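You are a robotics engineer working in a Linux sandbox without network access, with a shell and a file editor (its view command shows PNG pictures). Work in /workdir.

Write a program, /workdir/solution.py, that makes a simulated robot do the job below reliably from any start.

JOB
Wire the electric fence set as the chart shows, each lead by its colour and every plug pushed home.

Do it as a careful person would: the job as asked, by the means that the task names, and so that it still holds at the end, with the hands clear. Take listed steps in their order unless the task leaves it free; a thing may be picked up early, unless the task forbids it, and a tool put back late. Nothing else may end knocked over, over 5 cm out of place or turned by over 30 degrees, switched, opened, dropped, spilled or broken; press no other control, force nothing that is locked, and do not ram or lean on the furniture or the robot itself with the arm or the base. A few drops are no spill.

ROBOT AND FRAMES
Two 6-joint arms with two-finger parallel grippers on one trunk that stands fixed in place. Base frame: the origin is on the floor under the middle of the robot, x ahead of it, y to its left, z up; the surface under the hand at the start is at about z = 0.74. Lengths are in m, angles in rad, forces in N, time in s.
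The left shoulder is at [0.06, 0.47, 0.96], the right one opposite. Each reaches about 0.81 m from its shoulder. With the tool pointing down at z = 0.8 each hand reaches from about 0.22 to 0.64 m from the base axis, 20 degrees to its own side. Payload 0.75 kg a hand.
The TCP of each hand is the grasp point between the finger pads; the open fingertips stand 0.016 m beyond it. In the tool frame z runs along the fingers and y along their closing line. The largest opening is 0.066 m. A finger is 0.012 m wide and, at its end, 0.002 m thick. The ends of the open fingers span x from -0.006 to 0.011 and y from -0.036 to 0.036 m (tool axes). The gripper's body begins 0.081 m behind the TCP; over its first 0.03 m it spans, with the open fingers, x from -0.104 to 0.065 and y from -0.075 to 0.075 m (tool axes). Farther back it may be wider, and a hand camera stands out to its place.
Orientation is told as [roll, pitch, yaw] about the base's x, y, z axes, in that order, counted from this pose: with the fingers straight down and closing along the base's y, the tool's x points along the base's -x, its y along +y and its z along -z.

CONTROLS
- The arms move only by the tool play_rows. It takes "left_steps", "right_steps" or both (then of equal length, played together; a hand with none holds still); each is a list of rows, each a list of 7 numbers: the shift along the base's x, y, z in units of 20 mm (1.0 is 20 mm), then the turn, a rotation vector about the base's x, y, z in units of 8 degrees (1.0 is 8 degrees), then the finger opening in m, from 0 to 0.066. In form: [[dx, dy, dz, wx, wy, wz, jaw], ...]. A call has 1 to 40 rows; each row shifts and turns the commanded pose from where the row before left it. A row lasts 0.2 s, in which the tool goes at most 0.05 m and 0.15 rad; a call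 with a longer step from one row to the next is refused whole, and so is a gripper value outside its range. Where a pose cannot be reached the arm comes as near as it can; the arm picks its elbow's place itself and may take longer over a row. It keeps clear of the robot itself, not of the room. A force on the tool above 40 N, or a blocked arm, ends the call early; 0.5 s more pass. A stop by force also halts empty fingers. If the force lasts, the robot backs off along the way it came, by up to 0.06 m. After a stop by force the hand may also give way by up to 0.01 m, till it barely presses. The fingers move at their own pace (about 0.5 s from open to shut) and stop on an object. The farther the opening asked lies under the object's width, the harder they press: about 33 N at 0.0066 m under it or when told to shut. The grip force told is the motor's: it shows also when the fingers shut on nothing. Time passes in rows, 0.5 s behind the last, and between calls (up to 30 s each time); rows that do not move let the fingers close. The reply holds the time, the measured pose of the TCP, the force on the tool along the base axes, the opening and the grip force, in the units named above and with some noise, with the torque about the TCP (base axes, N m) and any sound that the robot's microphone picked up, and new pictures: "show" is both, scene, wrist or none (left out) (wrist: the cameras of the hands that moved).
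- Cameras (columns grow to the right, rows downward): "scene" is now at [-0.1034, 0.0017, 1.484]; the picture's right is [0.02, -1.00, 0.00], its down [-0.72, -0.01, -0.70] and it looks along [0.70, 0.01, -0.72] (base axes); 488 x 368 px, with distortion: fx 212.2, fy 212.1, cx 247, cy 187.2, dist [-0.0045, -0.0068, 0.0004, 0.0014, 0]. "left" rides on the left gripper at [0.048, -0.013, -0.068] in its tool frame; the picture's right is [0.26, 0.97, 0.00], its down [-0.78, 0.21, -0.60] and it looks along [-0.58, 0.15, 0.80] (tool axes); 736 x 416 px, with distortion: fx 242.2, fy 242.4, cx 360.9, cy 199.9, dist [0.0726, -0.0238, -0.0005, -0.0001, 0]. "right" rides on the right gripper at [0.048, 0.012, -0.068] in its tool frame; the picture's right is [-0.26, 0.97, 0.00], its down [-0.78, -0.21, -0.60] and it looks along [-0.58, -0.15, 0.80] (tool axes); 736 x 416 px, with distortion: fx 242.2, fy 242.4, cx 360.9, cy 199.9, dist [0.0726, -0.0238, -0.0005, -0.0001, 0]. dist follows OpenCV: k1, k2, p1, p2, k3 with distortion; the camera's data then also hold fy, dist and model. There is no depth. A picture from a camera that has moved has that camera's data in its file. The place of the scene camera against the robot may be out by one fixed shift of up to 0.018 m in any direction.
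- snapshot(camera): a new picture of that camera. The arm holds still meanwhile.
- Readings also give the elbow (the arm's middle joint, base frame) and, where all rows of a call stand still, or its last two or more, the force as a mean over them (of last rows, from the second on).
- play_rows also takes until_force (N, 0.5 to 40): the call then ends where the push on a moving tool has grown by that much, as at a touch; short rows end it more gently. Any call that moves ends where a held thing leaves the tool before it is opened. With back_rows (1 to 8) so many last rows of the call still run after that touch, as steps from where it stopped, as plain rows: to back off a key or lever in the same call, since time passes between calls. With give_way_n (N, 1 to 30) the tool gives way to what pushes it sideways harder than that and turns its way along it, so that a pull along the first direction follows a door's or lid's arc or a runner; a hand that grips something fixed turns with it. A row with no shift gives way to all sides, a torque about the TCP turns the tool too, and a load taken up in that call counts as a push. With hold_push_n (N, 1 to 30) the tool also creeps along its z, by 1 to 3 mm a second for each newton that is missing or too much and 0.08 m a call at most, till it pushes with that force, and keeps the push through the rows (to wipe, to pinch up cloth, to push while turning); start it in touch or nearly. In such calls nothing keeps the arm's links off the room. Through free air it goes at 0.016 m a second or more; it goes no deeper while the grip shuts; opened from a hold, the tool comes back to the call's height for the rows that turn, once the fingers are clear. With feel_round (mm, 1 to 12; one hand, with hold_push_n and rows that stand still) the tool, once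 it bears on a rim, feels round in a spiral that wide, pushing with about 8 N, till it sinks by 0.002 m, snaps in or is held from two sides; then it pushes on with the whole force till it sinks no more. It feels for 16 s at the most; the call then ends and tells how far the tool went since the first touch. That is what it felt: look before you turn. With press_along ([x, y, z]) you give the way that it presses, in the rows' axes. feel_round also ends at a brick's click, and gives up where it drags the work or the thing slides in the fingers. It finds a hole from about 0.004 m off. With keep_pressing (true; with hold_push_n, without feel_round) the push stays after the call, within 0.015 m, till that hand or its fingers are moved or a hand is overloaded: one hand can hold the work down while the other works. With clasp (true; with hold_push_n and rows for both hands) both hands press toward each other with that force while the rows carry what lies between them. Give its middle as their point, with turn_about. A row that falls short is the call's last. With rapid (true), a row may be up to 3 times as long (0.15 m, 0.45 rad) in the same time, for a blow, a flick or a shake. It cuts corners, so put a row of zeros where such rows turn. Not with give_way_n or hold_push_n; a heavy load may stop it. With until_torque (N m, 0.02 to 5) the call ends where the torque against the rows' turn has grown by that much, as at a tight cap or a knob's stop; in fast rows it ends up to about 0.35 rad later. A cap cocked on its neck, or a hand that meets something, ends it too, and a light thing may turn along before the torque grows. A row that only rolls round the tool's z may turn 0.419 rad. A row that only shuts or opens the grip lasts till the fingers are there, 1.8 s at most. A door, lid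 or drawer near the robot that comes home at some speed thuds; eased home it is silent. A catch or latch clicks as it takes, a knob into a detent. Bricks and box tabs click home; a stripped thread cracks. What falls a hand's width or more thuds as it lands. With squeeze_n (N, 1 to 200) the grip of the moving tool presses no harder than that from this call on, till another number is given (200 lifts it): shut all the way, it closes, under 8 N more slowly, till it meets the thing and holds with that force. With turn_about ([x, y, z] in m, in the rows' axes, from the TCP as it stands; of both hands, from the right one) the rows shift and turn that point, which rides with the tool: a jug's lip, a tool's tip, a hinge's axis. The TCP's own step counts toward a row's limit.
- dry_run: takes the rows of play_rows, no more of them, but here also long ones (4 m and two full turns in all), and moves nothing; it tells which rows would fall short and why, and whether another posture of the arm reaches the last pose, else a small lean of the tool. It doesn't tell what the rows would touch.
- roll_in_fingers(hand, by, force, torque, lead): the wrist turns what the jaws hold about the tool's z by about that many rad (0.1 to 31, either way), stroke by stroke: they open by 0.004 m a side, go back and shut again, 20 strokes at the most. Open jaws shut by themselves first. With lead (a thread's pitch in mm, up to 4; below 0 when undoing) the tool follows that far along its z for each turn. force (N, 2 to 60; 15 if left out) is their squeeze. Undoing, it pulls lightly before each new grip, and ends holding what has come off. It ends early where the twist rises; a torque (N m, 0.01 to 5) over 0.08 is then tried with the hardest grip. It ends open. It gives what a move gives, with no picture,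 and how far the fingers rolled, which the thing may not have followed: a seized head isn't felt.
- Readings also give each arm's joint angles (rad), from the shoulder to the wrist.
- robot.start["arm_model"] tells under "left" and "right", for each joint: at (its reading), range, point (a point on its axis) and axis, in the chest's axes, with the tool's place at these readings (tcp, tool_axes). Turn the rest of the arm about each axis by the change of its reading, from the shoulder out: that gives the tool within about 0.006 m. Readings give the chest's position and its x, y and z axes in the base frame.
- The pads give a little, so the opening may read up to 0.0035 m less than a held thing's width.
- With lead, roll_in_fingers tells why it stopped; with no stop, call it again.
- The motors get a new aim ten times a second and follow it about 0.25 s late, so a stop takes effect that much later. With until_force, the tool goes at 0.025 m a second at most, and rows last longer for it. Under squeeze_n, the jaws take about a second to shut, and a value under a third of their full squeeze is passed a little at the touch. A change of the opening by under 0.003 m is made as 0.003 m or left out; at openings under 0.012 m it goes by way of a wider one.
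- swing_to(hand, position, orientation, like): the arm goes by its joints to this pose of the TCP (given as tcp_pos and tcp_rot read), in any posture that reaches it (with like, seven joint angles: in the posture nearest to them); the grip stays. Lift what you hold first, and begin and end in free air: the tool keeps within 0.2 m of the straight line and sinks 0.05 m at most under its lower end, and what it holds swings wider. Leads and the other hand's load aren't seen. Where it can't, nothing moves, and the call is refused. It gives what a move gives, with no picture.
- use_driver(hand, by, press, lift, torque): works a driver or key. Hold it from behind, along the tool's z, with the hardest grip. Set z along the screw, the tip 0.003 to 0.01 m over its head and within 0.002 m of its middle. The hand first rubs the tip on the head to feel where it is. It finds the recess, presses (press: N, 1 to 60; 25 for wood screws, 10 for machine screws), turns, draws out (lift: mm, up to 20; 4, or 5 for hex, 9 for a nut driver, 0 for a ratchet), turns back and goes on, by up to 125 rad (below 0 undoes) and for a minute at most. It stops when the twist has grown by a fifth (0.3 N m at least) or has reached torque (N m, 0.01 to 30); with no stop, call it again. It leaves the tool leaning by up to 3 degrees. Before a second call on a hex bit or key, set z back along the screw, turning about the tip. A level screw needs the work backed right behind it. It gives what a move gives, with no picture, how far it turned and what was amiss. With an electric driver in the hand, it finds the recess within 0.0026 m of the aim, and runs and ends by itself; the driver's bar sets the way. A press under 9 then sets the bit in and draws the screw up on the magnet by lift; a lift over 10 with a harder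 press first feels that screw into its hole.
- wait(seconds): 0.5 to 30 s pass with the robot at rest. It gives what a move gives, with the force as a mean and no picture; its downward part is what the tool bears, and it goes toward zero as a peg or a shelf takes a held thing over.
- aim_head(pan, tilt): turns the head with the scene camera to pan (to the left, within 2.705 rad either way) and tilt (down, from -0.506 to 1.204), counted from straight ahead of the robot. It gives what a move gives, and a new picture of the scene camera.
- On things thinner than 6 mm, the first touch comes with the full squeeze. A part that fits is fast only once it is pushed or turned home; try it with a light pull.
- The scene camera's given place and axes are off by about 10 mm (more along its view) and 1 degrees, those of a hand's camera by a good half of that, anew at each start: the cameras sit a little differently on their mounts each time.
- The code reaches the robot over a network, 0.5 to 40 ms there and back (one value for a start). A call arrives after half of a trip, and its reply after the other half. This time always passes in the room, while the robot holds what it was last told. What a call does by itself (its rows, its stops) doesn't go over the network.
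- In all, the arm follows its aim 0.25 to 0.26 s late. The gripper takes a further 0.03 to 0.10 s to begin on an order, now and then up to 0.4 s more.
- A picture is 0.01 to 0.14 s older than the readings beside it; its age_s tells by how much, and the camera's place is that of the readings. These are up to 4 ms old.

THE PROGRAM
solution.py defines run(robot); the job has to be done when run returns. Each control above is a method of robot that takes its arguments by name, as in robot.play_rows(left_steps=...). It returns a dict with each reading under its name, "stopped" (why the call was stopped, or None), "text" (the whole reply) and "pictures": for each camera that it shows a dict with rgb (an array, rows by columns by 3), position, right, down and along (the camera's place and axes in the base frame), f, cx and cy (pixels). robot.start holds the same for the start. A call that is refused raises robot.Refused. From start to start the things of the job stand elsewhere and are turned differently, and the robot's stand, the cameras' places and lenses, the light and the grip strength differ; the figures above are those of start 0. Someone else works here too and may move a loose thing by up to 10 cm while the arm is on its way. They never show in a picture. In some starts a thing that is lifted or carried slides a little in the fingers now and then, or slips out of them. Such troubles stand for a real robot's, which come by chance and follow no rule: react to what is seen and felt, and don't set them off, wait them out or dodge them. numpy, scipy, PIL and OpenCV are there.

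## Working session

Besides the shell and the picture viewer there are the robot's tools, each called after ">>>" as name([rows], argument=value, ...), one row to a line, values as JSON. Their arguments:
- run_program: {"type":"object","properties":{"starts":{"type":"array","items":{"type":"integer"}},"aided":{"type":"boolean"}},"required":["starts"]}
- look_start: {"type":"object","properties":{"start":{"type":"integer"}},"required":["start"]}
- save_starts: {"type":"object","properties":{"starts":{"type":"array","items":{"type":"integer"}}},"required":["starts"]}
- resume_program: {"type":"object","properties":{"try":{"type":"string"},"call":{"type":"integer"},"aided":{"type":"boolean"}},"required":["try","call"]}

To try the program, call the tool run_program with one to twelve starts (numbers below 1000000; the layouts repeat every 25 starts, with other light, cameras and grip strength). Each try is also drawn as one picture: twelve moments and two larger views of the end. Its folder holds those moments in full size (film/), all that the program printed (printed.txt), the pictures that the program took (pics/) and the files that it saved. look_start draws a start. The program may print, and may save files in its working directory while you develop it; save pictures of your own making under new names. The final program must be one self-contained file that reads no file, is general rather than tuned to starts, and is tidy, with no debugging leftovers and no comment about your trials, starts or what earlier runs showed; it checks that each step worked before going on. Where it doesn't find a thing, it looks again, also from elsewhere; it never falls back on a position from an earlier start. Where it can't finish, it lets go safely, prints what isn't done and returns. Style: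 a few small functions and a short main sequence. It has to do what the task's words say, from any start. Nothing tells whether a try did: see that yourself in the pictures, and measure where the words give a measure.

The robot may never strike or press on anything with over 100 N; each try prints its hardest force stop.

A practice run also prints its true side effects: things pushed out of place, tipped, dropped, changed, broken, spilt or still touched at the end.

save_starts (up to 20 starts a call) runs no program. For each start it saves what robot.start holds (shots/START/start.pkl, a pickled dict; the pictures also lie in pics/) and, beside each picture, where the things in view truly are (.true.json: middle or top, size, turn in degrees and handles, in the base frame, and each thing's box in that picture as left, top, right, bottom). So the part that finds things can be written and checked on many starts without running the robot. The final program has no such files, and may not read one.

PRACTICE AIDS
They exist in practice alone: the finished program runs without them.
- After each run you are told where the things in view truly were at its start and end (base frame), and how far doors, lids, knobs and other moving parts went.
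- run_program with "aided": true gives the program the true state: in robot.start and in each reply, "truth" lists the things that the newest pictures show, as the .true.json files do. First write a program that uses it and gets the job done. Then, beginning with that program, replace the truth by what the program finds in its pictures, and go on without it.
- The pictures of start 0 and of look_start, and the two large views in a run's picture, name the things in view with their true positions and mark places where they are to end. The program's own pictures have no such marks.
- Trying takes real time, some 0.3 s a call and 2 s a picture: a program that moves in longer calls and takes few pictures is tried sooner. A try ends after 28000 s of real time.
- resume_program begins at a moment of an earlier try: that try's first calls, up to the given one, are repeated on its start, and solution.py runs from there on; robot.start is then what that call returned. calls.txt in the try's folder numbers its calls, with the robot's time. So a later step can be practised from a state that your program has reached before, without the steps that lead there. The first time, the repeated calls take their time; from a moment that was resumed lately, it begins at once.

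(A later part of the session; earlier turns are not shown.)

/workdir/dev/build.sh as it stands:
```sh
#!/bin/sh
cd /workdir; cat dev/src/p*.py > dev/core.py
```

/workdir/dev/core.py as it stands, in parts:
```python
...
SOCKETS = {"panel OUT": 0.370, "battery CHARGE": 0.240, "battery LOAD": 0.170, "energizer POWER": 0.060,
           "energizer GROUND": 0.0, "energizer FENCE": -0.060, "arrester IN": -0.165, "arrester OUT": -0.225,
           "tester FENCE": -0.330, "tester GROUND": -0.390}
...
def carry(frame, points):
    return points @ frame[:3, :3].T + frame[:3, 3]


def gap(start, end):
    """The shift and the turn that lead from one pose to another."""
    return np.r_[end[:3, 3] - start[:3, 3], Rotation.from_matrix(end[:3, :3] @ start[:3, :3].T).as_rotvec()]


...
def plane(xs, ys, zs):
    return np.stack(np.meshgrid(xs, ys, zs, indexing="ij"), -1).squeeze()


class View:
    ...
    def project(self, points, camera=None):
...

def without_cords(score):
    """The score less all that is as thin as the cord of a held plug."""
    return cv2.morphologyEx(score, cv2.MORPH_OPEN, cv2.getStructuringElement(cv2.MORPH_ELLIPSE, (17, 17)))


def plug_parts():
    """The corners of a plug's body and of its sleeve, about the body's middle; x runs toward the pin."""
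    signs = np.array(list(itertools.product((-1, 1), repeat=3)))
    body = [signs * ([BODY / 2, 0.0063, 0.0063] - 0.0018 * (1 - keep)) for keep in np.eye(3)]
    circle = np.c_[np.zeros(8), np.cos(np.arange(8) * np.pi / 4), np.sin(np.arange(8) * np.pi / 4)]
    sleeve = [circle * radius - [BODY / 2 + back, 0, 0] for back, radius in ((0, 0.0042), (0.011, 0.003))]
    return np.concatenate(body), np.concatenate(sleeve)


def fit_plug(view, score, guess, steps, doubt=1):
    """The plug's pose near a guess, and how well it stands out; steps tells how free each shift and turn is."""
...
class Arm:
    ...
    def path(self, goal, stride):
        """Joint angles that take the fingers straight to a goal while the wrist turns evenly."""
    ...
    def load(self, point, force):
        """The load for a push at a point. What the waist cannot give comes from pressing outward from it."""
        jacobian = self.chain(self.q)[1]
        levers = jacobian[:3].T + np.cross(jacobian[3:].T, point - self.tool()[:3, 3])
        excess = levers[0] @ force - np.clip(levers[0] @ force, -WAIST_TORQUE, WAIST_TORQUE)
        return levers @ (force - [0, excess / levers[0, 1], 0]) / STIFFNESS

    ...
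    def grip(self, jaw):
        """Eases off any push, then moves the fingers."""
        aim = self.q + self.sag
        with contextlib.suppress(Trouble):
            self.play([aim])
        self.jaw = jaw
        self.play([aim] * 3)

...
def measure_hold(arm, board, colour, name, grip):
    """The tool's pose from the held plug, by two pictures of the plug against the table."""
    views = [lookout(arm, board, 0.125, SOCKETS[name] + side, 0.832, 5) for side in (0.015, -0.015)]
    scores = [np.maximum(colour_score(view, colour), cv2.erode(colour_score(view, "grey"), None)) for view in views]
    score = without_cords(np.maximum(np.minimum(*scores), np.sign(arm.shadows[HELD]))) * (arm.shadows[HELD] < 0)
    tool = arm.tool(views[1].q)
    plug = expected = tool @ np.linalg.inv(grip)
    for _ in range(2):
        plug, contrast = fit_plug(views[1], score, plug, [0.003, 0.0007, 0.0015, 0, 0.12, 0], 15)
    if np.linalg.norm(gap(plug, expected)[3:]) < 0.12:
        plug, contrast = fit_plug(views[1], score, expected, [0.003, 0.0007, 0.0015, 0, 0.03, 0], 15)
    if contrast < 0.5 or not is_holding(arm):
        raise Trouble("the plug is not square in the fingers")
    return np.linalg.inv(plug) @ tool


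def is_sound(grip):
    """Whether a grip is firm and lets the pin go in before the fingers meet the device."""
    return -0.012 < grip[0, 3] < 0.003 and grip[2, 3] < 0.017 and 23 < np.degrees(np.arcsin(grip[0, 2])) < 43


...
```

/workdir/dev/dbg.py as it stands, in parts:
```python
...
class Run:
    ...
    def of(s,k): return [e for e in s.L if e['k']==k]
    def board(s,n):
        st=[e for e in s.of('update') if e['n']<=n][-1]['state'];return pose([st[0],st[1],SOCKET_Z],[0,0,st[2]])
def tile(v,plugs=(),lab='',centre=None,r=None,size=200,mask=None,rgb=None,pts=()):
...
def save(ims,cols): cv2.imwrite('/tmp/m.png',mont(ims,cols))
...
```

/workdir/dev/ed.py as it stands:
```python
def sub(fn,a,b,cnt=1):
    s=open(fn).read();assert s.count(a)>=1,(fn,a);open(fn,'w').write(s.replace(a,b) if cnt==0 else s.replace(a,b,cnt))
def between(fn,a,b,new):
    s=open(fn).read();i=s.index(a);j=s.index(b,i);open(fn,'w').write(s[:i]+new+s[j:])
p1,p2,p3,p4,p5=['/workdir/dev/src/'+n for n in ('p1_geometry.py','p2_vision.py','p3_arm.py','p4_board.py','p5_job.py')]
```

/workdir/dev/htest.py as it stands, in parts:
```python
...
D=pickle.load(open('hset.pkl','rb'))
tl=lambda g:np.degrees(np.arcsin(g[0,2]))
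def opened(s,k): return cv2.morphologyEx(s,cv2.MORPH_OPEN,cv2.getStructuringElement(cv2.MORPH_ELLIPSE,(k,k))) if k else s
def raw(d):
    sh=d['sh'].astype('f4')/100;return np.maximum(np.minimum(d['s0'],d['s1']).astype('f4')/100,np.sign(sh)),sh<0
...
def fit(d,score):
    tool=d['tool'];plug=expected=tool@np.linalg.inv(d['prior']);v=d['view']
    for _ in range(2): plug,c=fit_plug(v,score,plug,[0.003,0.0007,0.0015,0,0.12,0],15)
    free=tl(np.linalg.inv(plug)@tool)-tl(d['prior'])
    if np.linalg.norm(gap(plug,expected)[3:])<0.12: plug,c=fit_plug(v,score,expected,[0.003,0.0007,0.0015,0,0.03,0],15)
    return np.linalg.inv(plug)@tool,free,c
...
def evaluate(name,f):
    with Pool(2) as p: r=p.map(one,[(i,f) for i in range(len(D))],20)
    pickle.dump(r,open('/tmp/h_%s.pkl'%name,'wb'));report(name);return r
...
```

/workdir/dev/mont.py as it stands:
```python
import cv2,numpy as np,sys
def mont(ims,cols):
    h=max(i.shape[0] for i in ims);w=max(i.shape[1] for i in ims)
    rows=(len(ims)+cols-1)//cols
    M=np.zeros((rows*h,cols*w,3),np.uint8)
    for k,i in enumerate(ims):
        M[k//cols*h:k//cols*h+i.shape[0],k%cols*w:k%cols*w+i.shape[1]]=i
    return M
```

```bash
cd /workdir/dev; cat > hshow.py <<'E'
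from htest import *
def show(names,idx,cols=10,size=150):
    rs=[pickle.load(open('/tmp/h_%s.pkl'%n,'rb')) for n in names];ims=[]
    for i in idx:
        d=D[i];v=d['view'];c=v.project(carry(d['tool'],np.array([.008,0,.008])))
        ims.append(tile(v,[d['tool']@np.linalg.inv(r[i][0]) for r in rs],'%d %s %s'%(i,'/'.join('%.0f'%tl(r[i][0]) for r in rs),{True:'ok',False:'no',None:''}[d['ok']]),c,62,size=size))
    save(ims,cols)
if __name__=='__main__':
    r=pickle.load(open('/tmp/h_k17.pkl','rb'))
    idx=[i for i in range(len(D)) if abs(tl(r[i][0])-30)>6.9];print(len(idx))
    idx.sort(key=lambda i:tl(r[i][0]));show(['k17'],idx[:70])
E
python3 hshow.py
```

```text
76
```

View /tmp/m.png

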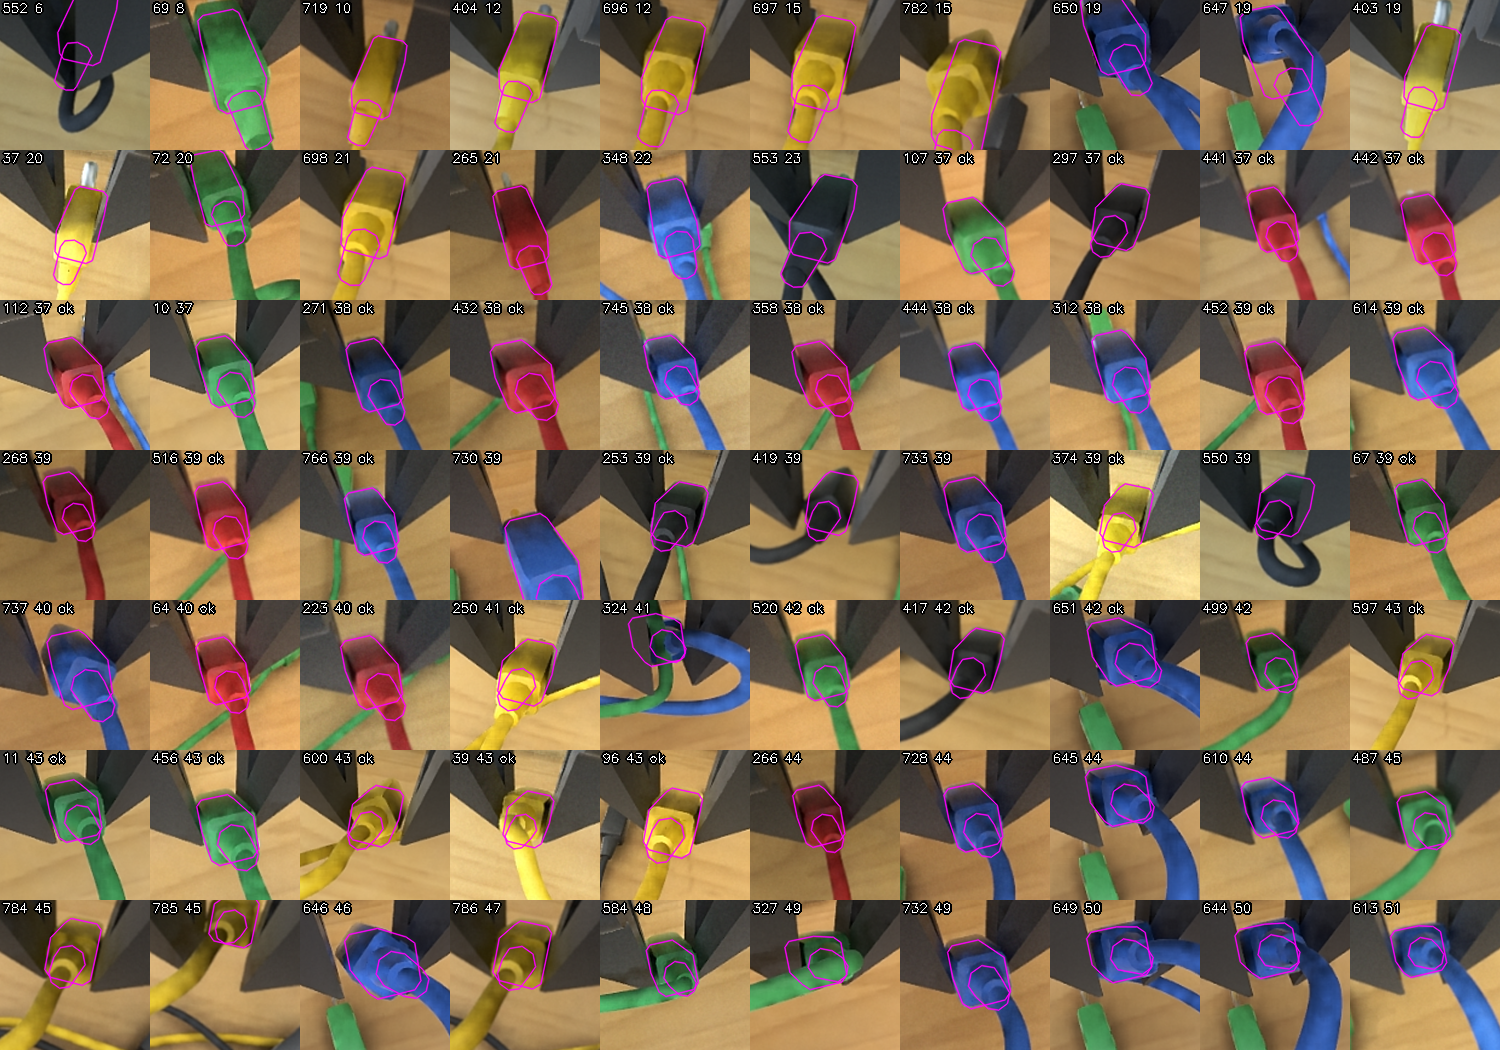

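```bash
cd /workdir/dev; cat tpush.py; python3 tpush.py 030_start209 1000 1042 | cut -c1-170
```

```text
from dbg import *
R=Run(sys.argv[1]);lo,hi=int(sys.argv[2]),int(sys.argv[3]);C={e['n']:e for e in R.of('call')};M={e['n']:e for e in R.of('move')}
for n in range(lo,hi+1):
    c=C[n];r=c['r']
    if c['name']!='play_rows':print(n,c['name']);continue
    h='left' if 'left_steps' in c['kw'] else 'right';e=M.get(n)
    s='%d %s rows %d F %s T %s w %.4f z %.3f'%(n,h[0],len(c['kw'][h+'_steps']),np.array(r[h+'_wrist_force']),np.array(r[h+'_wrist_torque'])*10,r[h+'_width'],r[h+'_tcp_pos'][2])
    if e: g=gap(e['target'],e['tool']);s+=' tool %s err %s %s push %s'%((e['tool'][:3,3]*1e3).round(1),g[:3]*1e3,np.degrees(g[3:]),None if e['push'] is None else round(np.linalg.norm(e['push'][:3])))
    print(s,(r['stopped'] or '')[:18])
1000 r rows 4 F [-0.5  0.1 -0.9] T [1.4 1.1 0.2] w 0.0118 z 0.847 tool [ 438.1 -291.   846.9] err [-0.7  0.6  0.5] [-0.1  0.   0.1] push None 
1001 snapshot
1002 r rows 5 F [-0.3 -2.2 -1.2] T [1.3 0.6 1.7] w 0.0118 z 0.846 tool [ 437.3 -318.   846.5] err [-1.  -0.7 -0.3] [0.1 0.3 0. ] push None 
1003 r rows 5 F [ 1.8  2.3 -1.9] T [-1.4 -0.6 -2.4] w 0.0118 z 0.845 tool [ 438.4 -344.   845.1] err [-0.2 -1.  -1.4] [-0.1 -0.1  0. ] push None 
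1004 r rows 3 F [ 0.7  1.5 -0.6] T [-1.3 -0.5 -1.4] w 0.0118 z 0.848 tool [ 439.6 -350.1  848.3] err [1.  1.5 1.8] [ 0.1 -0.5  0.2] push None 
1005 snapshot
1006 r rows 5 F [ 1.1 -0.2 -1.2] T [1.3 1.2 1.7] w 0.0118 z 0.832 tool [ 441.1 -340.2  833.5] err [1.6 0.6 0.7] [ 0.1 -0.2  0. ] push None 
1007 r rows 5 F [-0.2 -0.4 -0.7] T [0.5 0.8 1.4] w 0.0118 z 0.815 tool [ 439.6 -330.7  817.1] err [ 0.5  0.5 -0.7] [-0.   0.1 -0.2] push None 
1008 r rows 5 F [2.2 1.4 0.5] T [ 1.7  1.7 -0.1] w 0.0118 z 0.801 tool [ 440.8 -321.4  804. ] err [2.1 0.2 1.4] [ 0.1 -0.1 -0.1] push None 
1009 r rows 4 F [ 0.3 -0.4  0. ] T [1.1 2.  1.7] w 0.0118 z 0.787 tool [ 444.1 -322.3  790.6] err [-0.5 -0.7 -1. ] [ 0.1 -0.1  0.1] push None 
1010 r rows 3 F [-0.8 -0.6 -0.4] T [-0.1  0.5  0.1] w 0.0118 z 0.789 tool [ 449.1 -320.9  791.8] err [0.4 0.6 0.1] [0.1 0.  0.2] push None 
1011 r rows 3 F [-5.6 -1.9  2.4] T [-1.2 -2.5 -0.6] w 0.0118 z 0.788 tool [ 456.9 -321.4  791. ] err [-0.3  0.2 -0.7] [ 0.  -0.2  0.2] push 0 
1012 r rows 3 F [-8.  -3.2  1. ] T [-1.6 -1.1 -0.1] w 0.0118 z 0.789 tool [ 458.5 -322.7  791.4] err [-0.4 -1.1 -0.3] [-0.2  0.   0.2] push 0 
1013 r rows 3 F [-11.8  -2.9   6.6] T [ 0.2  1.  -1.4] w 0.0118 z 0.787 tool [ 458.5 -322.3  789.6] err [-2.  -0.7 -2. ] [-0.3  0.5 -0.3] push 0 
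1014 r rows 4 F [ 1.5  0.9 -1.3] T [1.1 1.4 0.4] w 0.0118 z 0.799 tool [ 445.9 -322.4  801.5] err [-0.5 -0.7 -0.8] [-0.4  0.2 -0.2] push None 
1015 r rows 3 F [ 0.9  0.5 -0.9] T [ 0.4 -0.2 -0.7] w 0.0118 z 0.800 tool [ 449.6 -321.9  801.9] err [-0.8 -0.2 -0.3] [ 0.1  0.1 -0.2] push None 
1016 r rows 4 F [-5.4 -2.   3.9] T [-0.5 -0.8 -1.2] w 0.0118 z 0.800 tool [ 458.  -321.3  801.8] err [-0.9  0.4 -0.4] [0.1 0.1 0. ] push 0 
1017 r rows 10 F [-6.6 -1.2 -4.3] T [ 0.6  1.9 -0.2] w 0.0118 z 0.799 tool [ 459.2 -328.5  801.4] err [ 1.2 -6.8 -0.8] [-0.4 -0.  -1.3] push 4 
1018 r rows 10 F [-14.   -0.4  -2.8] T [-1.7  0.8 -4.2] w 0.0118 z 0.799 tool [ 458.6 -327.4  801.4] err [-0.6 -5.7 -0.8] [-0.5  0.2 -1.4] push 6 
1019 r rows 5 F [ 1.9  2.9 -2. ] T [-0.6 -0.5 -1.2] w 0.0118 z 0.797 tool [ 447.2 -321.1  799. ] err [ 0.8  0.6 -0.3] [-0.   0.  -0.1] push None 
1020 r rows 3 F [ 1.3  0.7 -1.6] T [0.6 0.6 0.2] w 0.0118 z 0.798 tool [ 450.9 -319.7  800.7] err [0.5 2.  1.5] [ 0.1 -0.1  0.2] push None 
1021 r rows 3 F [-0.8 -0.3 -0.9] T [-0.5 -0.7  0. ] w 0.0118 z 0.796 tool [ 451.6 -321.2  798.9] err [-0.8  0.6 -0.4] [-0.1 -0.1  0.4] push None 
1022 r rows 3 F [-6.  -2.8  2.3] T [-2.3 -2.  -0.6] w 0.0118 z 0.796 tool [ 458.9 -321.9  798.6] err [ 0.  -0.1 -0.7] [-0.1  0.2 -0.1] push 0 
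1023 r rows 10 F [-7.2  1.  -3.4] T [ 1.4  3.3 -1.9] w 0.0118 z 0.796 tool [ 459.1 -326.3  798.5] err [ 0.2 -4.6 -0.7] [ 0.4  0.  -1.2] push 4 
1024 r rows 10 F [-11.1  -0.5  -2.1] T [-0.3  1.7 -3.1] w 0.0118 z 0.796 tool [ 459.1 -327.7  798.9] err [-0.  -6.  -0.4] [ 0.1 -0.1 -2. ] push 6 
1025 r rows 4 F [ 1.2  0.8 -2. ] T [-1.1 -1.6 -1.5] w 0.0118 z 0.801 tool [ 444.6 -322.8  803.5] err [-1.8 -1.1 -1.7] [-0.1  0.4 -0.4] push None 
1026 r rows 3 F [ 1.5  0.4 -0.9] T [1.2 1.1 0.7] w 0.0118 z 0.803 tool [ 451.3 -321.2  804.7] err [ 0.9  0.5 -0.6] [ 0.3  0.  -0.2] push None 
1027 r rows 3 F [-9.  -2.6  3.5] T [-1.8 -1.9 -1. ] w 0.0118 z 0.803 tool [ 458.6 -322.2  804.4] err [-0.3 -0.5 -0.8] [-0.3  0.3 -0.1] push 0 
1028 r rows 10 F [-3.4  0.7 -5.4] T [-0.1  0.6 -0.3] w 0.0118 z 0.802 tool [ 458.8 -327.1  804.5] err [ 0.3 -5.4 -0.8] [-0.3  0.  -1.1] push 4 
1029 r rows 10 F [-11.2  -0.2  -5.5] T [-1.   1.7 -0.6] w 0.0118 z 0.802 tool [ 459.1 -327.6  804.8] err [ 0.2 -5.9 -0.4] [-0.3 -0.1 -1.3] push 6 
1030 r rows 4 F [ 1.6  0.6 -1.2] T [ 0.5  1.  -0.3] w 0.0118 z 0.801 tool [ 448.1 -318.2  803.2] err [1.7 0.5 1. ] [ 0.1 -0.2 -0.2] push None 
1031 r rows 3 F [ 1.7  0.1 -0.9] T [0.7 0.6 0. ] w 0.0118 z 0.801 tool [ 451.4 -318.   803. ] err [1.  0.7 0.8] [ 0. -0.  0.] push None 
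1032 r rows 3 F [-1.  -0.5 -0.8] T [-0.2 -0.1  0.4] w 0.0118 z 0.799 tool [ 451.4 -318.2  801.7] err [-1.   0.5 -0.6] [-0.1  0.   0.2] push None 
1033 r rows 3 F [-6.8 -2.9  4.6] T [-1.5 -2.1 -1.1] w 0.0118 z 0.799 tool [ 458.7 -318.9  801.6] err [-0.2 -0.2 -0.7] [-0.1 -0.   0.1] push 0 
1034 r rows 10 F [-8.7 -0.9 -5.2] T [-1.8  0.6 -0.9] w 0.0118 z 0.799 tool [ 459.1 -323.1  801. ] err [ 0.4 -4.4 -1.2] [-0.3  0.2 -0.7] push 4 
1035 r rows 10 F [-5.9  2.6 -9.7] T [0.6 2.1 1.1] w 0.0118 z 0.799 tool [ 459.4 -322.9  800.8] err [ 0.3 -4.2 -1.4] [-0.8  0.  -0.2] push 6 
1036 r rows 10 F [-9.6  0.7 -8. ] T [-0.7  1.6  0.5] w 0.0118 z 0.799 tool [ 459.4 -322.8  800.9] err [ 0.  -4.1 -1.4] [-0.6  0.  -0.5] push 7 
1037 r rows 4 F [ 0.5  0.8 -4.9] T [-1.3 -1.7 -0.6] w 0.0118 z 0.796 tool [ 443.6 -326.3  798.9] err [-2.8 -1.6 -3.4] [-0.5  0.7  0. ] push None 
1038 r rows 3 F [ 0.6  1.1 -0.9] T [ 0.5  0.1 -0.4] w 0.0118 z 0.800 tool [ 450.8 -324.5  802.5] err [0.4 0.2 0.3] [-0.1 -0.   0.1] push None 
1039 r rows 3 F [-6.6 -2.9  3.7] T [-2.2 -2.  -0.9] w 0.0118 z 0.800 tool [ 458.8 -324.6  802.7] err [-0.1  0.1  0.4] [-0.  -0.   0.1] push 0 
1040 r rows 10 F [-7.8  0.6 -5.6] T [-2.5 -1.4 -1.2] w 0.0118 z 0.799 tool [ 459.3 -329.2  802.1] err [ 0.5 -4.5 -0.1] [-0.4  0.  -0.2] push 4 
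1041 r rows 10 F [-8.4  1.4 -7.1] T [0.  1.1 0.6] w 0.0118 z 0.800 tool [ 458.8 -329.9  802.1] err [-0.6 -5.2 -0.2] [-0.8  0.3 -0.7] push 6 
1042 r rows 5 F [-0.5  0.5 -1.6] T [-1.  -1.  -0.3] w 0.0118 z 0.800 tool [ 438.8 -323.1  802.5] err [ 0.4 -1.5  0.3] [-0.1 -0.   0. ] push None 
```

```bash
cd /workdir; python3 -c "
import sys;sys.path.insert(0,'dev')
from dbg import *
R=Run('030_start209')
ims=[]
for n in (803,806,1001,1005,1312,1316):
    n=min(R.V,key=lambda m:abs(m-n));v=R.V[n];b=R.board(n);e=[h for h in R.of('held') if h['n']<=n][-1]
    tool=[m for m in R.of('move') if m['n']<=n][-1]['tool']
    c=v.project(carry(tool,np.array([.0,0,.02])))
    ims.append(tile(v,[tool@np.linalg.inv(e['grip'])],n,c,110,size=460,pts=carry(b,plane(0,list(SOCKETS.values()),0))))
save(ims,3)"
```

```text
(no output)
```

View /tmp/m.png

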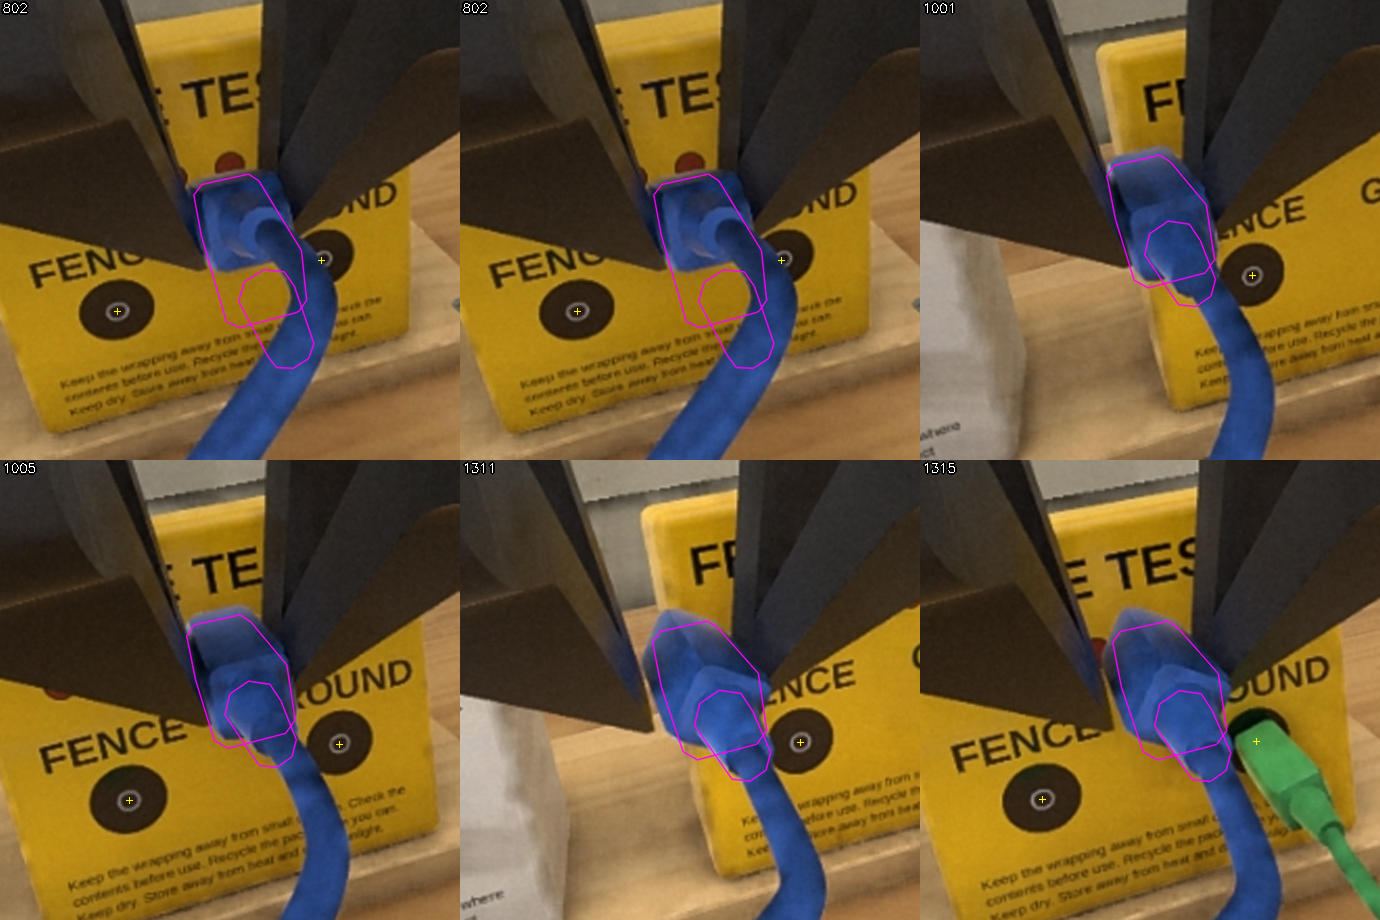

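```bash
cd /workdir/dev; cat > h2.py <<'E'
from htest import *
class M:
    def __init__(s,k1,k2,w): s.k1,s.k2,s.w=k1,k2,w
    def __call__(s,d):
        r,m=raw(d);return fit(d,((1-s.w)*opened(r,s.k1)+s.w*opened(r,s.k2))*m)
if __name__=='__main__':
    bad=[696,697,698,782,650,647,552,731]
    for n,f in (('k17',None),('m17_27',M(17,27,.5)),('m17_27_35',M(17,27,.35)),('m13_27',M(13,27,.45)),('m15_33',M(15,33,.35))):
        r=evaluate(n,f) if f else pickle.load(open('/tmp/h_k17.pkl','rb'))
        print('   ',['%.0f c%.2f'%(tl(r[i][0]),r[i][2]) for i in bad])
E
time python3 h2.py
```

```text
    ['12 c1.18', '15 c1.20', '21 c1.22', '15 c1.15', '19 c1.11', '19 c0.62', '6 c0.74', '31 c0.87']
m17_27 free [-3.62  0.75  2.18  3.74  6.03  9.34 17.97] c [0.55 1.11 1.35] tip [ 0.39  0.02 -0.53] [0.48 0.08 0.71] touch 1.84 1.01 big 86 unsound 35 of which worked 11
    ['30 c1.30', '30 c1.30', '30 c1.31', '45 c1.33', '20 c1.17', '17 c0.60', '8 c0.73', '56 c1.20']
m17_27_35 free [-5.27 -0.11  1.42  2.83  4.77  7.97 18.11] c [0.55 1.14 1.37] tip [ 0.32  0.01 -0.3 ] [0.37 0.06 0.5 ] touch 1.77 0.99 big 60 unsound 33 of which worked 6
    ['30 c1.29', '30 c1.29', '30 c1.30', '44 c1.30', '19 c1.15', '18 c0.60', '8 c0.73', '56 c1.18']
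m13_27 free [-4.74  0.12  1.61  3.05  4.94  8.1  17.97] c [0.55 1.09 1.31] tip [ 0.26  0.01 -0.27] [0.38 0.07 0.56] touch 1.71 0.98 big 55 unsound 36 of which worked 9
    ['30 c1.28', '30 c1.29', '30 c1.29', '45 c1.32', '19 c1.16', '17 c0.61', '8 c0.73', '56 c1.17']
m15_33 free [-4.49 -0.17  1.26  2.65  4.53  7.91 18.18] c [0.42 1.09 1.32] tip [ 0.29  0.01 -0.27] [0.35 0.06 0.5 ] touch 1.74 0.98 big 53 unsound 38 of which worked 8
    ['30 c1.24', '30 c1.24', '30 c1.24', '45 c1.25', '20 c1.15', '47 c1.21', '8 c0.73', '56 c1.16']
real	2m56.897s
user	5m39.241s
sys	0m1.982s
```

```bash
cd /workdir/dev; cat tstat.py; python3 tstat.py 030; python3 tstat.py 029; python3 tstat.py 028
```

```text
import re,sys,glob,numpy as np
rows=[]
for f in sorted(sum([glob.glob('/workdir/runs/%s*/log.txt'%a) for a in sys.argv[1:]],[])):
    L=open(f).read().split('\n')
    for i,l in enumerate(L):
        m=re.search(r'(\w+ \w+) \[(\S+) (\S+) (\S+)\] (\d+) r(\S+) touch.* 2:(\S+) \[',l)
        if m:
            miss=0
            for k in L[i+1:i+8]:
                if 'MISS' in k: miss+=1
                b=re.search(r'bore \[(\S+) (\S+)\]',k)
                if b: rows.append((m[1],*map(float,m.groups()[1:]),float(b[1]),float(b[2]),miss,'stuck' in k));break
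A=np.array([r[1:] for r in rows],float);np.set_printoptions(precision=2,suppress=True)
print('n',len(A),'cols x y z tilt roll touch by bz miss stuck')
for n in dict.fromkeys(r[0] for r in rows):
    k=np.array([r[0]==n for r in rows]);print('%-17s'%n,A[k].mean(0),A[k][:,5:8].std(0))
k=A[:,5]<5;X=np.c_[np.ones(k.sum()),A[k,5],A[k,2]-13];print('bz ~ 1,touch,z',np.linalg.lstsq(X,A[k,7],rcond=None)[0])
for lo,hi in ((-2,0),(0,1),(1,2),(2,3),(3,5),(5,20)):
    k=(A[:,5]>=lo)&(A[:,5]<hi);print(lo,hi,k.sum(),'by,bz,miss,stuck',A[k,6:].mean(0),A[k,6:8].std(0))
for lo,hi in ((20,29),(29,33),(33,45)):
    k=(A[:,3]>=lo)&(A[:,3]<hi);print('tilt',lo,hi,k.sum(),'touch,by,bz,miss,stuck',A[k,5:].mean(0),A[k,6:8].std(0))
for lo,hi in ((-13,-7),(-7,-5),(-5,-3),(-3,4)):
    k=(A[:,0]>=lo)&(A[:,0]<hi);print('x',lo,hi,k.sum(),'touch,by,bz,miss,stuck',A[k,5:].mean(0),A[k,6:8].std(0))
for lo,hi in ((5,12.5),(12.5,13.5),(13.5,14.5),(14.5,18)):
    k=(A[:,2]>=lo)&(A[:,2]<hi);print('z',lo,hi,k.sum(),'touch,by,bz,miss,stuck',A[k,5:].mean(0),A[k,6:8].std(0))
n 122 cols x y z tilt roll touch by bz miss stuck
battery CHARGE    [-5.65 -0.6  13.59 30.54  0.    1.11  0.32  0.49  0.15  0.08] [1.29 0.61 1.7 ]
panel OUT         [-4.64 -0.62 13.64 29.5   5.    1.38  0.02  0.39  0.25  0.33] [1.2  0.63 1.24]
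battery LOAD      [-7.18 -0.49 13.   30.83 -1.25  1.91  0.29 -0.53  0.    0.  ] [0.86 0.66 0.92]
energizer POWER   [ -6.81  -0.45  13.22  30.75 -10.     1.77   0.43  -0.33   0.     0.  ] [0.89 0.71 1.35]
arrester IN       [-6.39  0.29 14.02 31.08  1.25  1.2  -0.11 -0.77  0.42  0.17] [0.65 0.59 0.84]
energizer FENCE   [-6.67  0.15 13.66 31.08  1.25  1.33  0.21 -0.12  0.17  0.08] [0.72 0.81 1.29]
arrester OUT      [-5.77  0.19 13.45 30.58  0.    1.32  0.03  0.33  0.17  0.25] [0.6  0.65 0.99]
tester FENCE      [-5.52  0.28 13.08 32.67  2.5   0.72  0.23  0.5   0.92  0.58] [1.71 0.69 1.45]
energizer GROUND  [-6.37 -0.39 13.64 30.83 -5.    1.27  0.5  -0.17  0.17  0.08] [0.67 0.8  0.96]
tester GROUND     [-4.92  0.24 14.78 30.69  3.46  1.36 -0.02 -0.32  0.54  0.31] [1.   0.42 1.21]
bz ~ 1,touch,z [ 0.11 -0.17  0.11]
-2 0 10 by,bz,miss,stuck [0.14 0.91 0.2  0.1 ] [0.55 1.48]
0 1 23 by,bz,miss,stuck [ 0.12 -0.14  0.17  0.13] [0.72 1.14]
1 2 55 by,bz,miss,stuck [ 0.19 -0.34  0.35  0.18] [0.69 1.17]
2 3 27 by,bz,miss,stuck [0.3  0.22 0.19 0.22] [0.72 1.35]
3 5 6 by,bz,miss,stuck [ 0.08 -0.42  0.67  0.33] [0.63 0.44]
5 20 0 by,bz,miss,stuck [nan nan nan nan] [nan nan]
tilt 20 29 6 touch,by,bz,miss,stuck [1.2  0.   0.63 0.17 0.  ] [0.44 1.08]
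tilt 29 33 112 touch,by,bz,miss,stuck [ 1.37  0.22 -0.08  0.27  0.19] [0.69 1.32]
tilt 33 45 4 touch,by,bz,miss,stuck [ 0.55 -0.32 -0.22  0.75  0.5 ] [0.72 0.61]
x -13 -7 27 touch,by,bz,miss,stuck [ 1.6   0.2  -0.28  0.22  0.15] [0.68 1.31]
x -7 -5 61 touch,by,bz,miss,stuck [ 1.17  0.21 -0.19  0.18  0.11] [0.7  1.15]
x -5 -3 26 touch,by,bz,miss,stuck [1.44 0.14 0.32 0.58 0.27] [0.67 1.39]
x -3 4 8 touch,by,bz,miss,stuck [1.36 0.15 0.6  0.25 0.62] [0.67 1.57]
z 5 12.5 9 touch,by,bz,miss,stuck [ 1.9  -0.24 -0.3   0.67  0.33] [0.85 0.66]
z 12.5 13.5 49 touch,by,bz,miss,stuck [1.44 0.33 0.06 0.18 0.08] [0.72 1.35]
z 13.5 14.5 40 touch,by,bz,miss,stuck [ 1.43  0.16 -0.32  0.25  0.3 ] [0.65 1.09]
z 14.5 18 24 touch,by,bz,miss,stuck [0.74 0.11 0.26 0.38 0.17] [0.52 1.56]
n 120 cols x y z tilt roll touch by bz miss stuck
battery CHARGE    [-5.49 -0.47 13.5  32.17  0.    1.09  0.03 -0.27  0.17  0.25] [1.19 0.74 0.77]
panel OUT         [-5.37 -0.47 13.44 31.5   0.    0.95  0.15  0.78  0.08  0.25] [0.75 0.5  1.21]
battery LOAD      [-6.66 -0.34 13.44 30.75 -1.25  1.46 -0.07 -0.7   0.    0.  ] [0.95 0.56 0.88]
energizer POWER   [ -7.13  -0.28  12.98  30.67 -13.75   1.73   0.24   0.19   0.17   0.17] [1.23 0.62 1.65]
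arrester IN       [-7.52  0.33 13.62 31.58  0.    2.24 -0.46 -0.46  0.17  0.33] [0.98 0.35 1.29]
energizer FENCE   [-6.9   0.25 13.44 31.08  6.25  1.5  -0.69 -0.2   0.    0.08] [0.7  0.59 1.14]
arrester OUT      [-5.62  0.29 13.37 30.67  0.    1.22 -0.29  0.84  0.    0.33] [1.55 0.69 1.13]
tester FENCE      [-4.28  0.33 13.06 32.17  1.25  1.84 -0.08  0.47  0.5   0.5 ] [1.69 0.58 1.32]
tester GROUND     [-5.75  0.38 14.33 31.25  5.    2.72 -0.12  0.17  0.33  0.5 ] [1.2  0.54 1.3 ]
energizer GROUND  [ -7.4   -0.31  13.35  30.67 -18.75   1.19   0.58   0.23   0.17   0.  ] [0.51 0.92 1.31]
bz ~ 1,touch,z [ 0.13 -0.02 -0.01]
-2 0 3 by,bz,miss,stuck [-0.37  1.03  0.    0.33] [0.81 1.93]
0 1 34 by,bz,miss,stuck [0.04 0.2  0.12 0.21] [0.78 1.41]
1 2 48 by,bz,miss,stuck [-0.06 -0.08  0.17  0.15] [0.69 1.28]
2 3 22 by,bz,miss,stuck [-0.11  0.01  0.14  0.32] [0.65 1.16]
3 5 10 by,bz,miss,stuck [-0.21  0.56  0.3   0.6 ] [0.67 0.96]
5 20 3 by,bz,miss,stuck [-0.43  0.27  0.33  0.33] [0.31 1.22]
tilt 20 29 6 touch,by,bz,miss,stuck [ 1.25 -0.3   0.6   0.    0.  ] [0.63 0.99]
tilt 29 33 104 touch,by,bz,miss,stuck [ 1.49 -0.1   0.06  0.14  0.23] [0.71 1.34]
tilt 33 45 10 touch,by,bz,miss,stuck [2.87 0.34 0.33 0.4  0.5 ] [0.65 1.16]
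x -13 -7 41 touch,by,bz,miss,stuck [ 1.96  0.12 -0.07  0.12  0.17] [0.77 1.18]
x -7 -5 44 touch,by,bz,miss,stuck [ 1.48 -0.15  0.14  0.2   0.18] [0.65 1.41]
x -5 -3 26 touch,by,bz,miss,stuck [ 1.42 -0.26  0.24  0.12  0.35] [0.71 1.36]
x -3 4 9 touch,by,bz,miss,stuck [ 1.   -0.03  0.39  0.22  0.56] [0.5  1.13]
z 5 12.5 16 touch,by,bz,miss,stuck [2.76 0.15 0.34 0.31 0.38] [0.93 1.35]
z 12.5 13.5 33 touch,by,bz,miss,stuck [ 1.43 -0.05 -0.05  0.06  0.12] [0.66 1.09]
z 13.5 14.5 53 touch,by,bz,miss,stuck [ 1.48 -0.04  0.06  0.17  0.23] [0.68 1.29]
z 14.5 18 18 touch,by,bz,miss,stuck [ 1.21 -0.41  0.31  0.17  0.39] [0.52 1.63]
n 118 cols x y z tilt roll touch by bz miss stuck
battery CHARGE    [-5.12 -0.43 13.41 31.75  0.    1.21  0.32 -0.63  0.17  0.17] [0.73 0.43 0.7 ]
panel OUT         [-6.39 -0.44 12.83 30.08  1.25  1.19  0.24  0.42  0.    0.08] [0.85 0.48 1.08]
battery LOAD      [-6.41 -0.48 13.26 31.25  0.    1.98  0.19 -0.2   0.    0.17] [0.76 0.47 0.9 ]
energizer POWER   [ -7.17  -0.38  13.05  30.83 -12.5    1.84   0.38   0.57   0.     0.08] [0.7  0.73 1.35]
arrester IN       [-7.53  0.42 13.77 34.    0.    2.02 -0.67 -1.04  1.    0.33] [0.54 0.67 1.27]
energizer FENCE   [-7.07  0.32 13.75 31.75  5.    1.38 -0.69 -0.73  0.25  0.08] [0.6  0.86 1.07]
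arrester OUT      [-5.57  0.28 13.47 30.83  0.    1.26 -0.23 -0.31  0.42  0.08] [0.51 0.69 1.2 ]
tester FENCE      [-5.91  0.4  13.58 31.75  0.    2.04 -0.38  0.61  0.42  0.42] [0.85 0.62 1.17]
tester GROUND     [-6.98  0.43 13.93 33.7   7.5   2.31 -0.29  0.02  1.    0.3 ] [1.17 0.46 1.82]
energizer GROUND  [-6.53 -0.27 13.44 31.25 -7.5   1.48  0.58  0.22  0.25  0.17] [1.44 1.12 1.15]
bz ~ 1,touch,z [ 0.26 -0.22 -0.02]
-2 0 1 by,bz,miss,stuck [ 0.6 -0.8  0.   0. ] [0. 0.]
0 1 25 by,bz,miss,stuck [0.02 0.1  0.2  0.16] [0.74 0.94]
1 2 51 by,bz,miss,stuck [-0.17 -0.04  0.33  0.12] [0.86 1.4 ]
2 3 33 by,bz,miss,stuck [-0.01 -0.29  0.36  0.21] [0.73 1.43]
3 5 7 by,bz,miss,stuck [ 0.04 -0.44  0.71  0.71] [0.84 1.15]
5 20 1 by,bz,miss,stuck [1.7 0.2 1.  0. ] [0. 0.]
tilt 20 29 6 touch,by,bz,miss,stuck [ 1.78 -0.25 -0.08  0.17  0.  ] [0.73 1.05]
tilt 29 33 95 touch,by,bz,miss,stuck [ 1.5  -0.04 -0.08  0.27  0.13] [0.79 1.32]
tilt 33 45 17 touch,by,bz,miss,stuck [ 2.54 -0.05 -0.29  0.76  0.59] [0.95 1.34]
x -13 -7 41 touch,by,bz,miss,stuck [ 1.91 -0.09 -0.29  0.51  0.24] [0.95 1.23]
x -7 -5 52 touch,by,bz,miss,stuck [ 1.58 -0.02 -0.04  0.25  0.12] [0.74 1.36]
x -5 -3 18 touch,by,bz,miss,stuck [ 1.33 -0.01  0.04  0.17  0.11] [0.81 1.2 ]
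x -3 4 7 touch,by,bz,miss,stuck [ 1.61 -0.17  0.01  0.43  0.57] [0.35 1.56]
z 5 12.5 11 touch,by,bz,miss,stuck [ 2.09  0.43 -0.14  0.18  0.27] [0.65 1.11]
z 12.5 13.5 51 touch,by,bz,miss,stuck [ 1.65  0.01 -0.01  0.29  0.1 ] [0.86 1.38]
z 13.5 14.5 41 touch,by,bz,miss,stuck [ 1.62 -0.12 -0.43  0.51  0.17] [0.75 1.21]
z 14.5 18 15 touch,by,bz,miss,stuck [ 1.47 -0.39  0.43  0.13  0.47] [0.74 1.23]/workdir/dev/tstat.py:19: RuntimeWarning: Mean of empty slice.
  k=(A[:,5]>=lo)&(A[:,5]<hi);print(lo,hi,k.sum(),'by,bz,miss,stuck',A[k,6:].mean(0),A[k,6:8].std(0))
numpy/_core/_methods.py:136: RuntimeWarning: invalid value encountered in divide
  ret = um.true_divide(
numpy/_core/_methods.py:222: RuntimeWarning: Degrees of freedom <= 0 for slice
  ret = _var(a, axis=axis, dtype=dtype, out=out, ddof=ddof,
numpy/_core/_methods.py:180: RuntimeWarning: invalid value encountered in divide
  arrmean = um.true_divide(arrmean, div, out=arrmean,
numpy/_core/_methods.py:211: RuntimeWarning: invalid value encountered in divide
  ret = um.true_divide(
```

```bash
cd /workdir/dev; python3 - <<'E'
from hshow import *
r=pickle.load(open('/tmp/h_m15_33.pkl','rb'));o=pickle.load(open('/tmp/h_k17.pkl','rb'))
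idx=[i for i in range(len(D)) if abs(tl(r[i][0])-tl(o[i][0]))>4 or tl(r[i][0])>43];print(len(idx))
idx.sort(key=lambda i:tl(r[i][0]));show(['m15_33','k17'],idx[-54:],9,165)
E
```

```text
51
```

View /tmp/m.png

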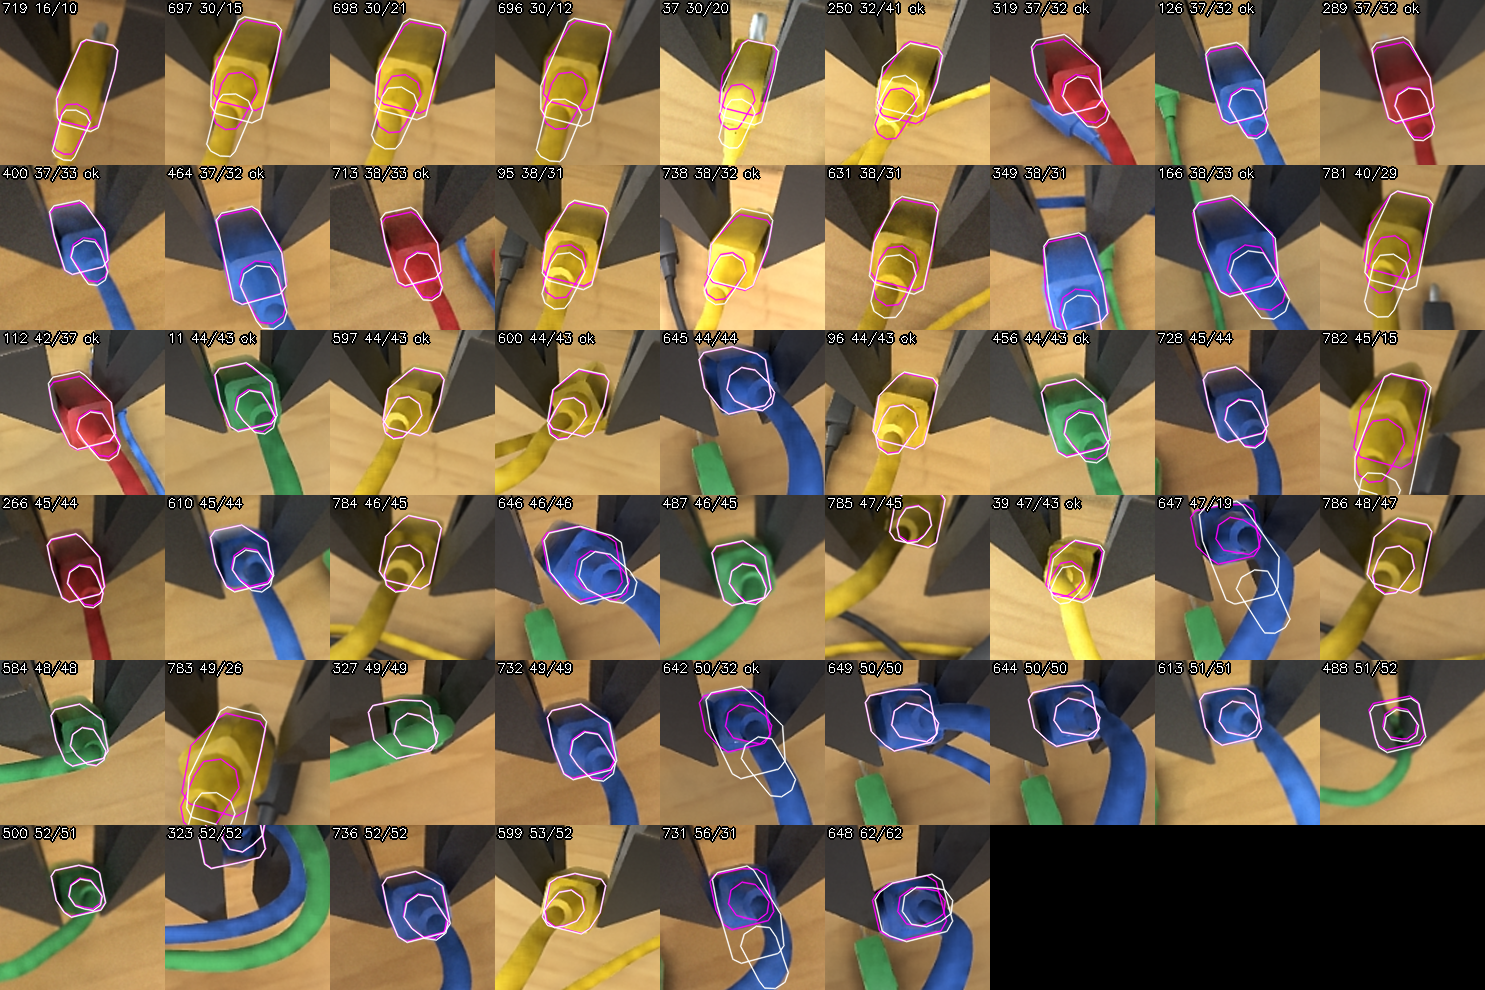

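```bash
cd /workdir/dev; python3 - <<'E'
from ed import *
between(p2,'def without_cords(','def plug_parts(','''def without_cords(score):
    """The score less all that is as thin as the cord of a held plug; what is thinner than its body counts less."""
    discs = [cv2.getStructuringElement(cv2.MORPH_ELLIPSE, (width, width)) for width in (15, 33)]
    return sum(share * cv2.morphologyEx(score, cv2.MORPH_OPEN, disc) for share, disc in zip((0.65, 0.35), discs))


''')
sub(p5,'''    if np.linalg.norm(gap(plug, expected)[3:]) < 0.12:
''','''    if -0.08 < gap(np.eye(4), np.linalg.inv(expected) @ plug)[4] < 0.165:  # Then it is pitched as it was taken.
''')
sub(p5,'np.degrees(np.arcsin(grip[0, 2])) < 43','np.degrees(np.arcsin(grip[0, 2])) < 53')
E
sh build.sh; cat > h3.py <<'E'
from htest import *
def f(d):
    r,m=raw(d);score=without_cords(r)*m
    tool=d['tool'];plug=expected=tool@np.linalg.inv(d['prior']);v=d['view']
    for _ in range(2): plug,c=fit_plug(v,score,plug,[0.003,0.0007,0.0015,0,0.12,0],15)
    free=np.degrees(gap(np.eye(4),np.linalg.inv(expected)@plug)[4])
    if -0.08<np.radians(free)<0.165: plug,c=fit_plug(v,score,expected,[0.003,0.0007,0.0015,0,0.03,0],15)
    return np.linalg.inv(plug)@tool,free,c
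if __name__=='__main__':
    r=evaluate('new',f);o=pickle.load(open('/tmp/h_k17.pkl','rb'))
    print([(i,round(tl(r[i][0])),round(tl(o[i][0])),D[i]['ok']) for i in range(len(D)) if abs(tl(r[i][0])-tl(o[i][0]))>3])
    print('low contrast',[(i,round(r[i][2],2),D[i]['ok']) for i in range(len(D)) if r[i][2]<.75])
E
python3 h3.py
```

```text
new free [-4.49 -0.17  1.26  2.65  4.53  7.91 18.18] c [0.42 1.09 1.32] tip [ 0.33  0.   -0.2 ] [0.37 0.06 0.54] touch 1.78 1.0 big 53 unsound 28 of which worked 2
[(37, 30, 20, None), (39, 47, 43, True), (250, 32, 41, True), (252, 24, 27, None), (271, 33, 38, True), (297, 33, 37, True), (312, 33, 38, True), (358, 33, 38, True), (432, 33, 38, True), (441, 32, 37, True), (442, 32, 37, True), (444, 32, 38, True), (478, 28, 32, True), (490, 28, 33, True), (614, 33, 39, True), (642, 50, 32, True), (647, 47, 19, None), (696, 30, 12, None), (697, 30, 15, None), (698, 30, 21, None), (719, 16, 10, None), (731, 56, 31, None), (737, 43, 40, True), (745, 33, 38, True), (781, 40, 29, None), (782, 45, 15, None), (783, 49, 26, None)]
low contrast [(37, 0.68, None), (488, 0.42, None), (552, 0.73, None), (720, 0.72, None), (785, 0.62, None)]
```

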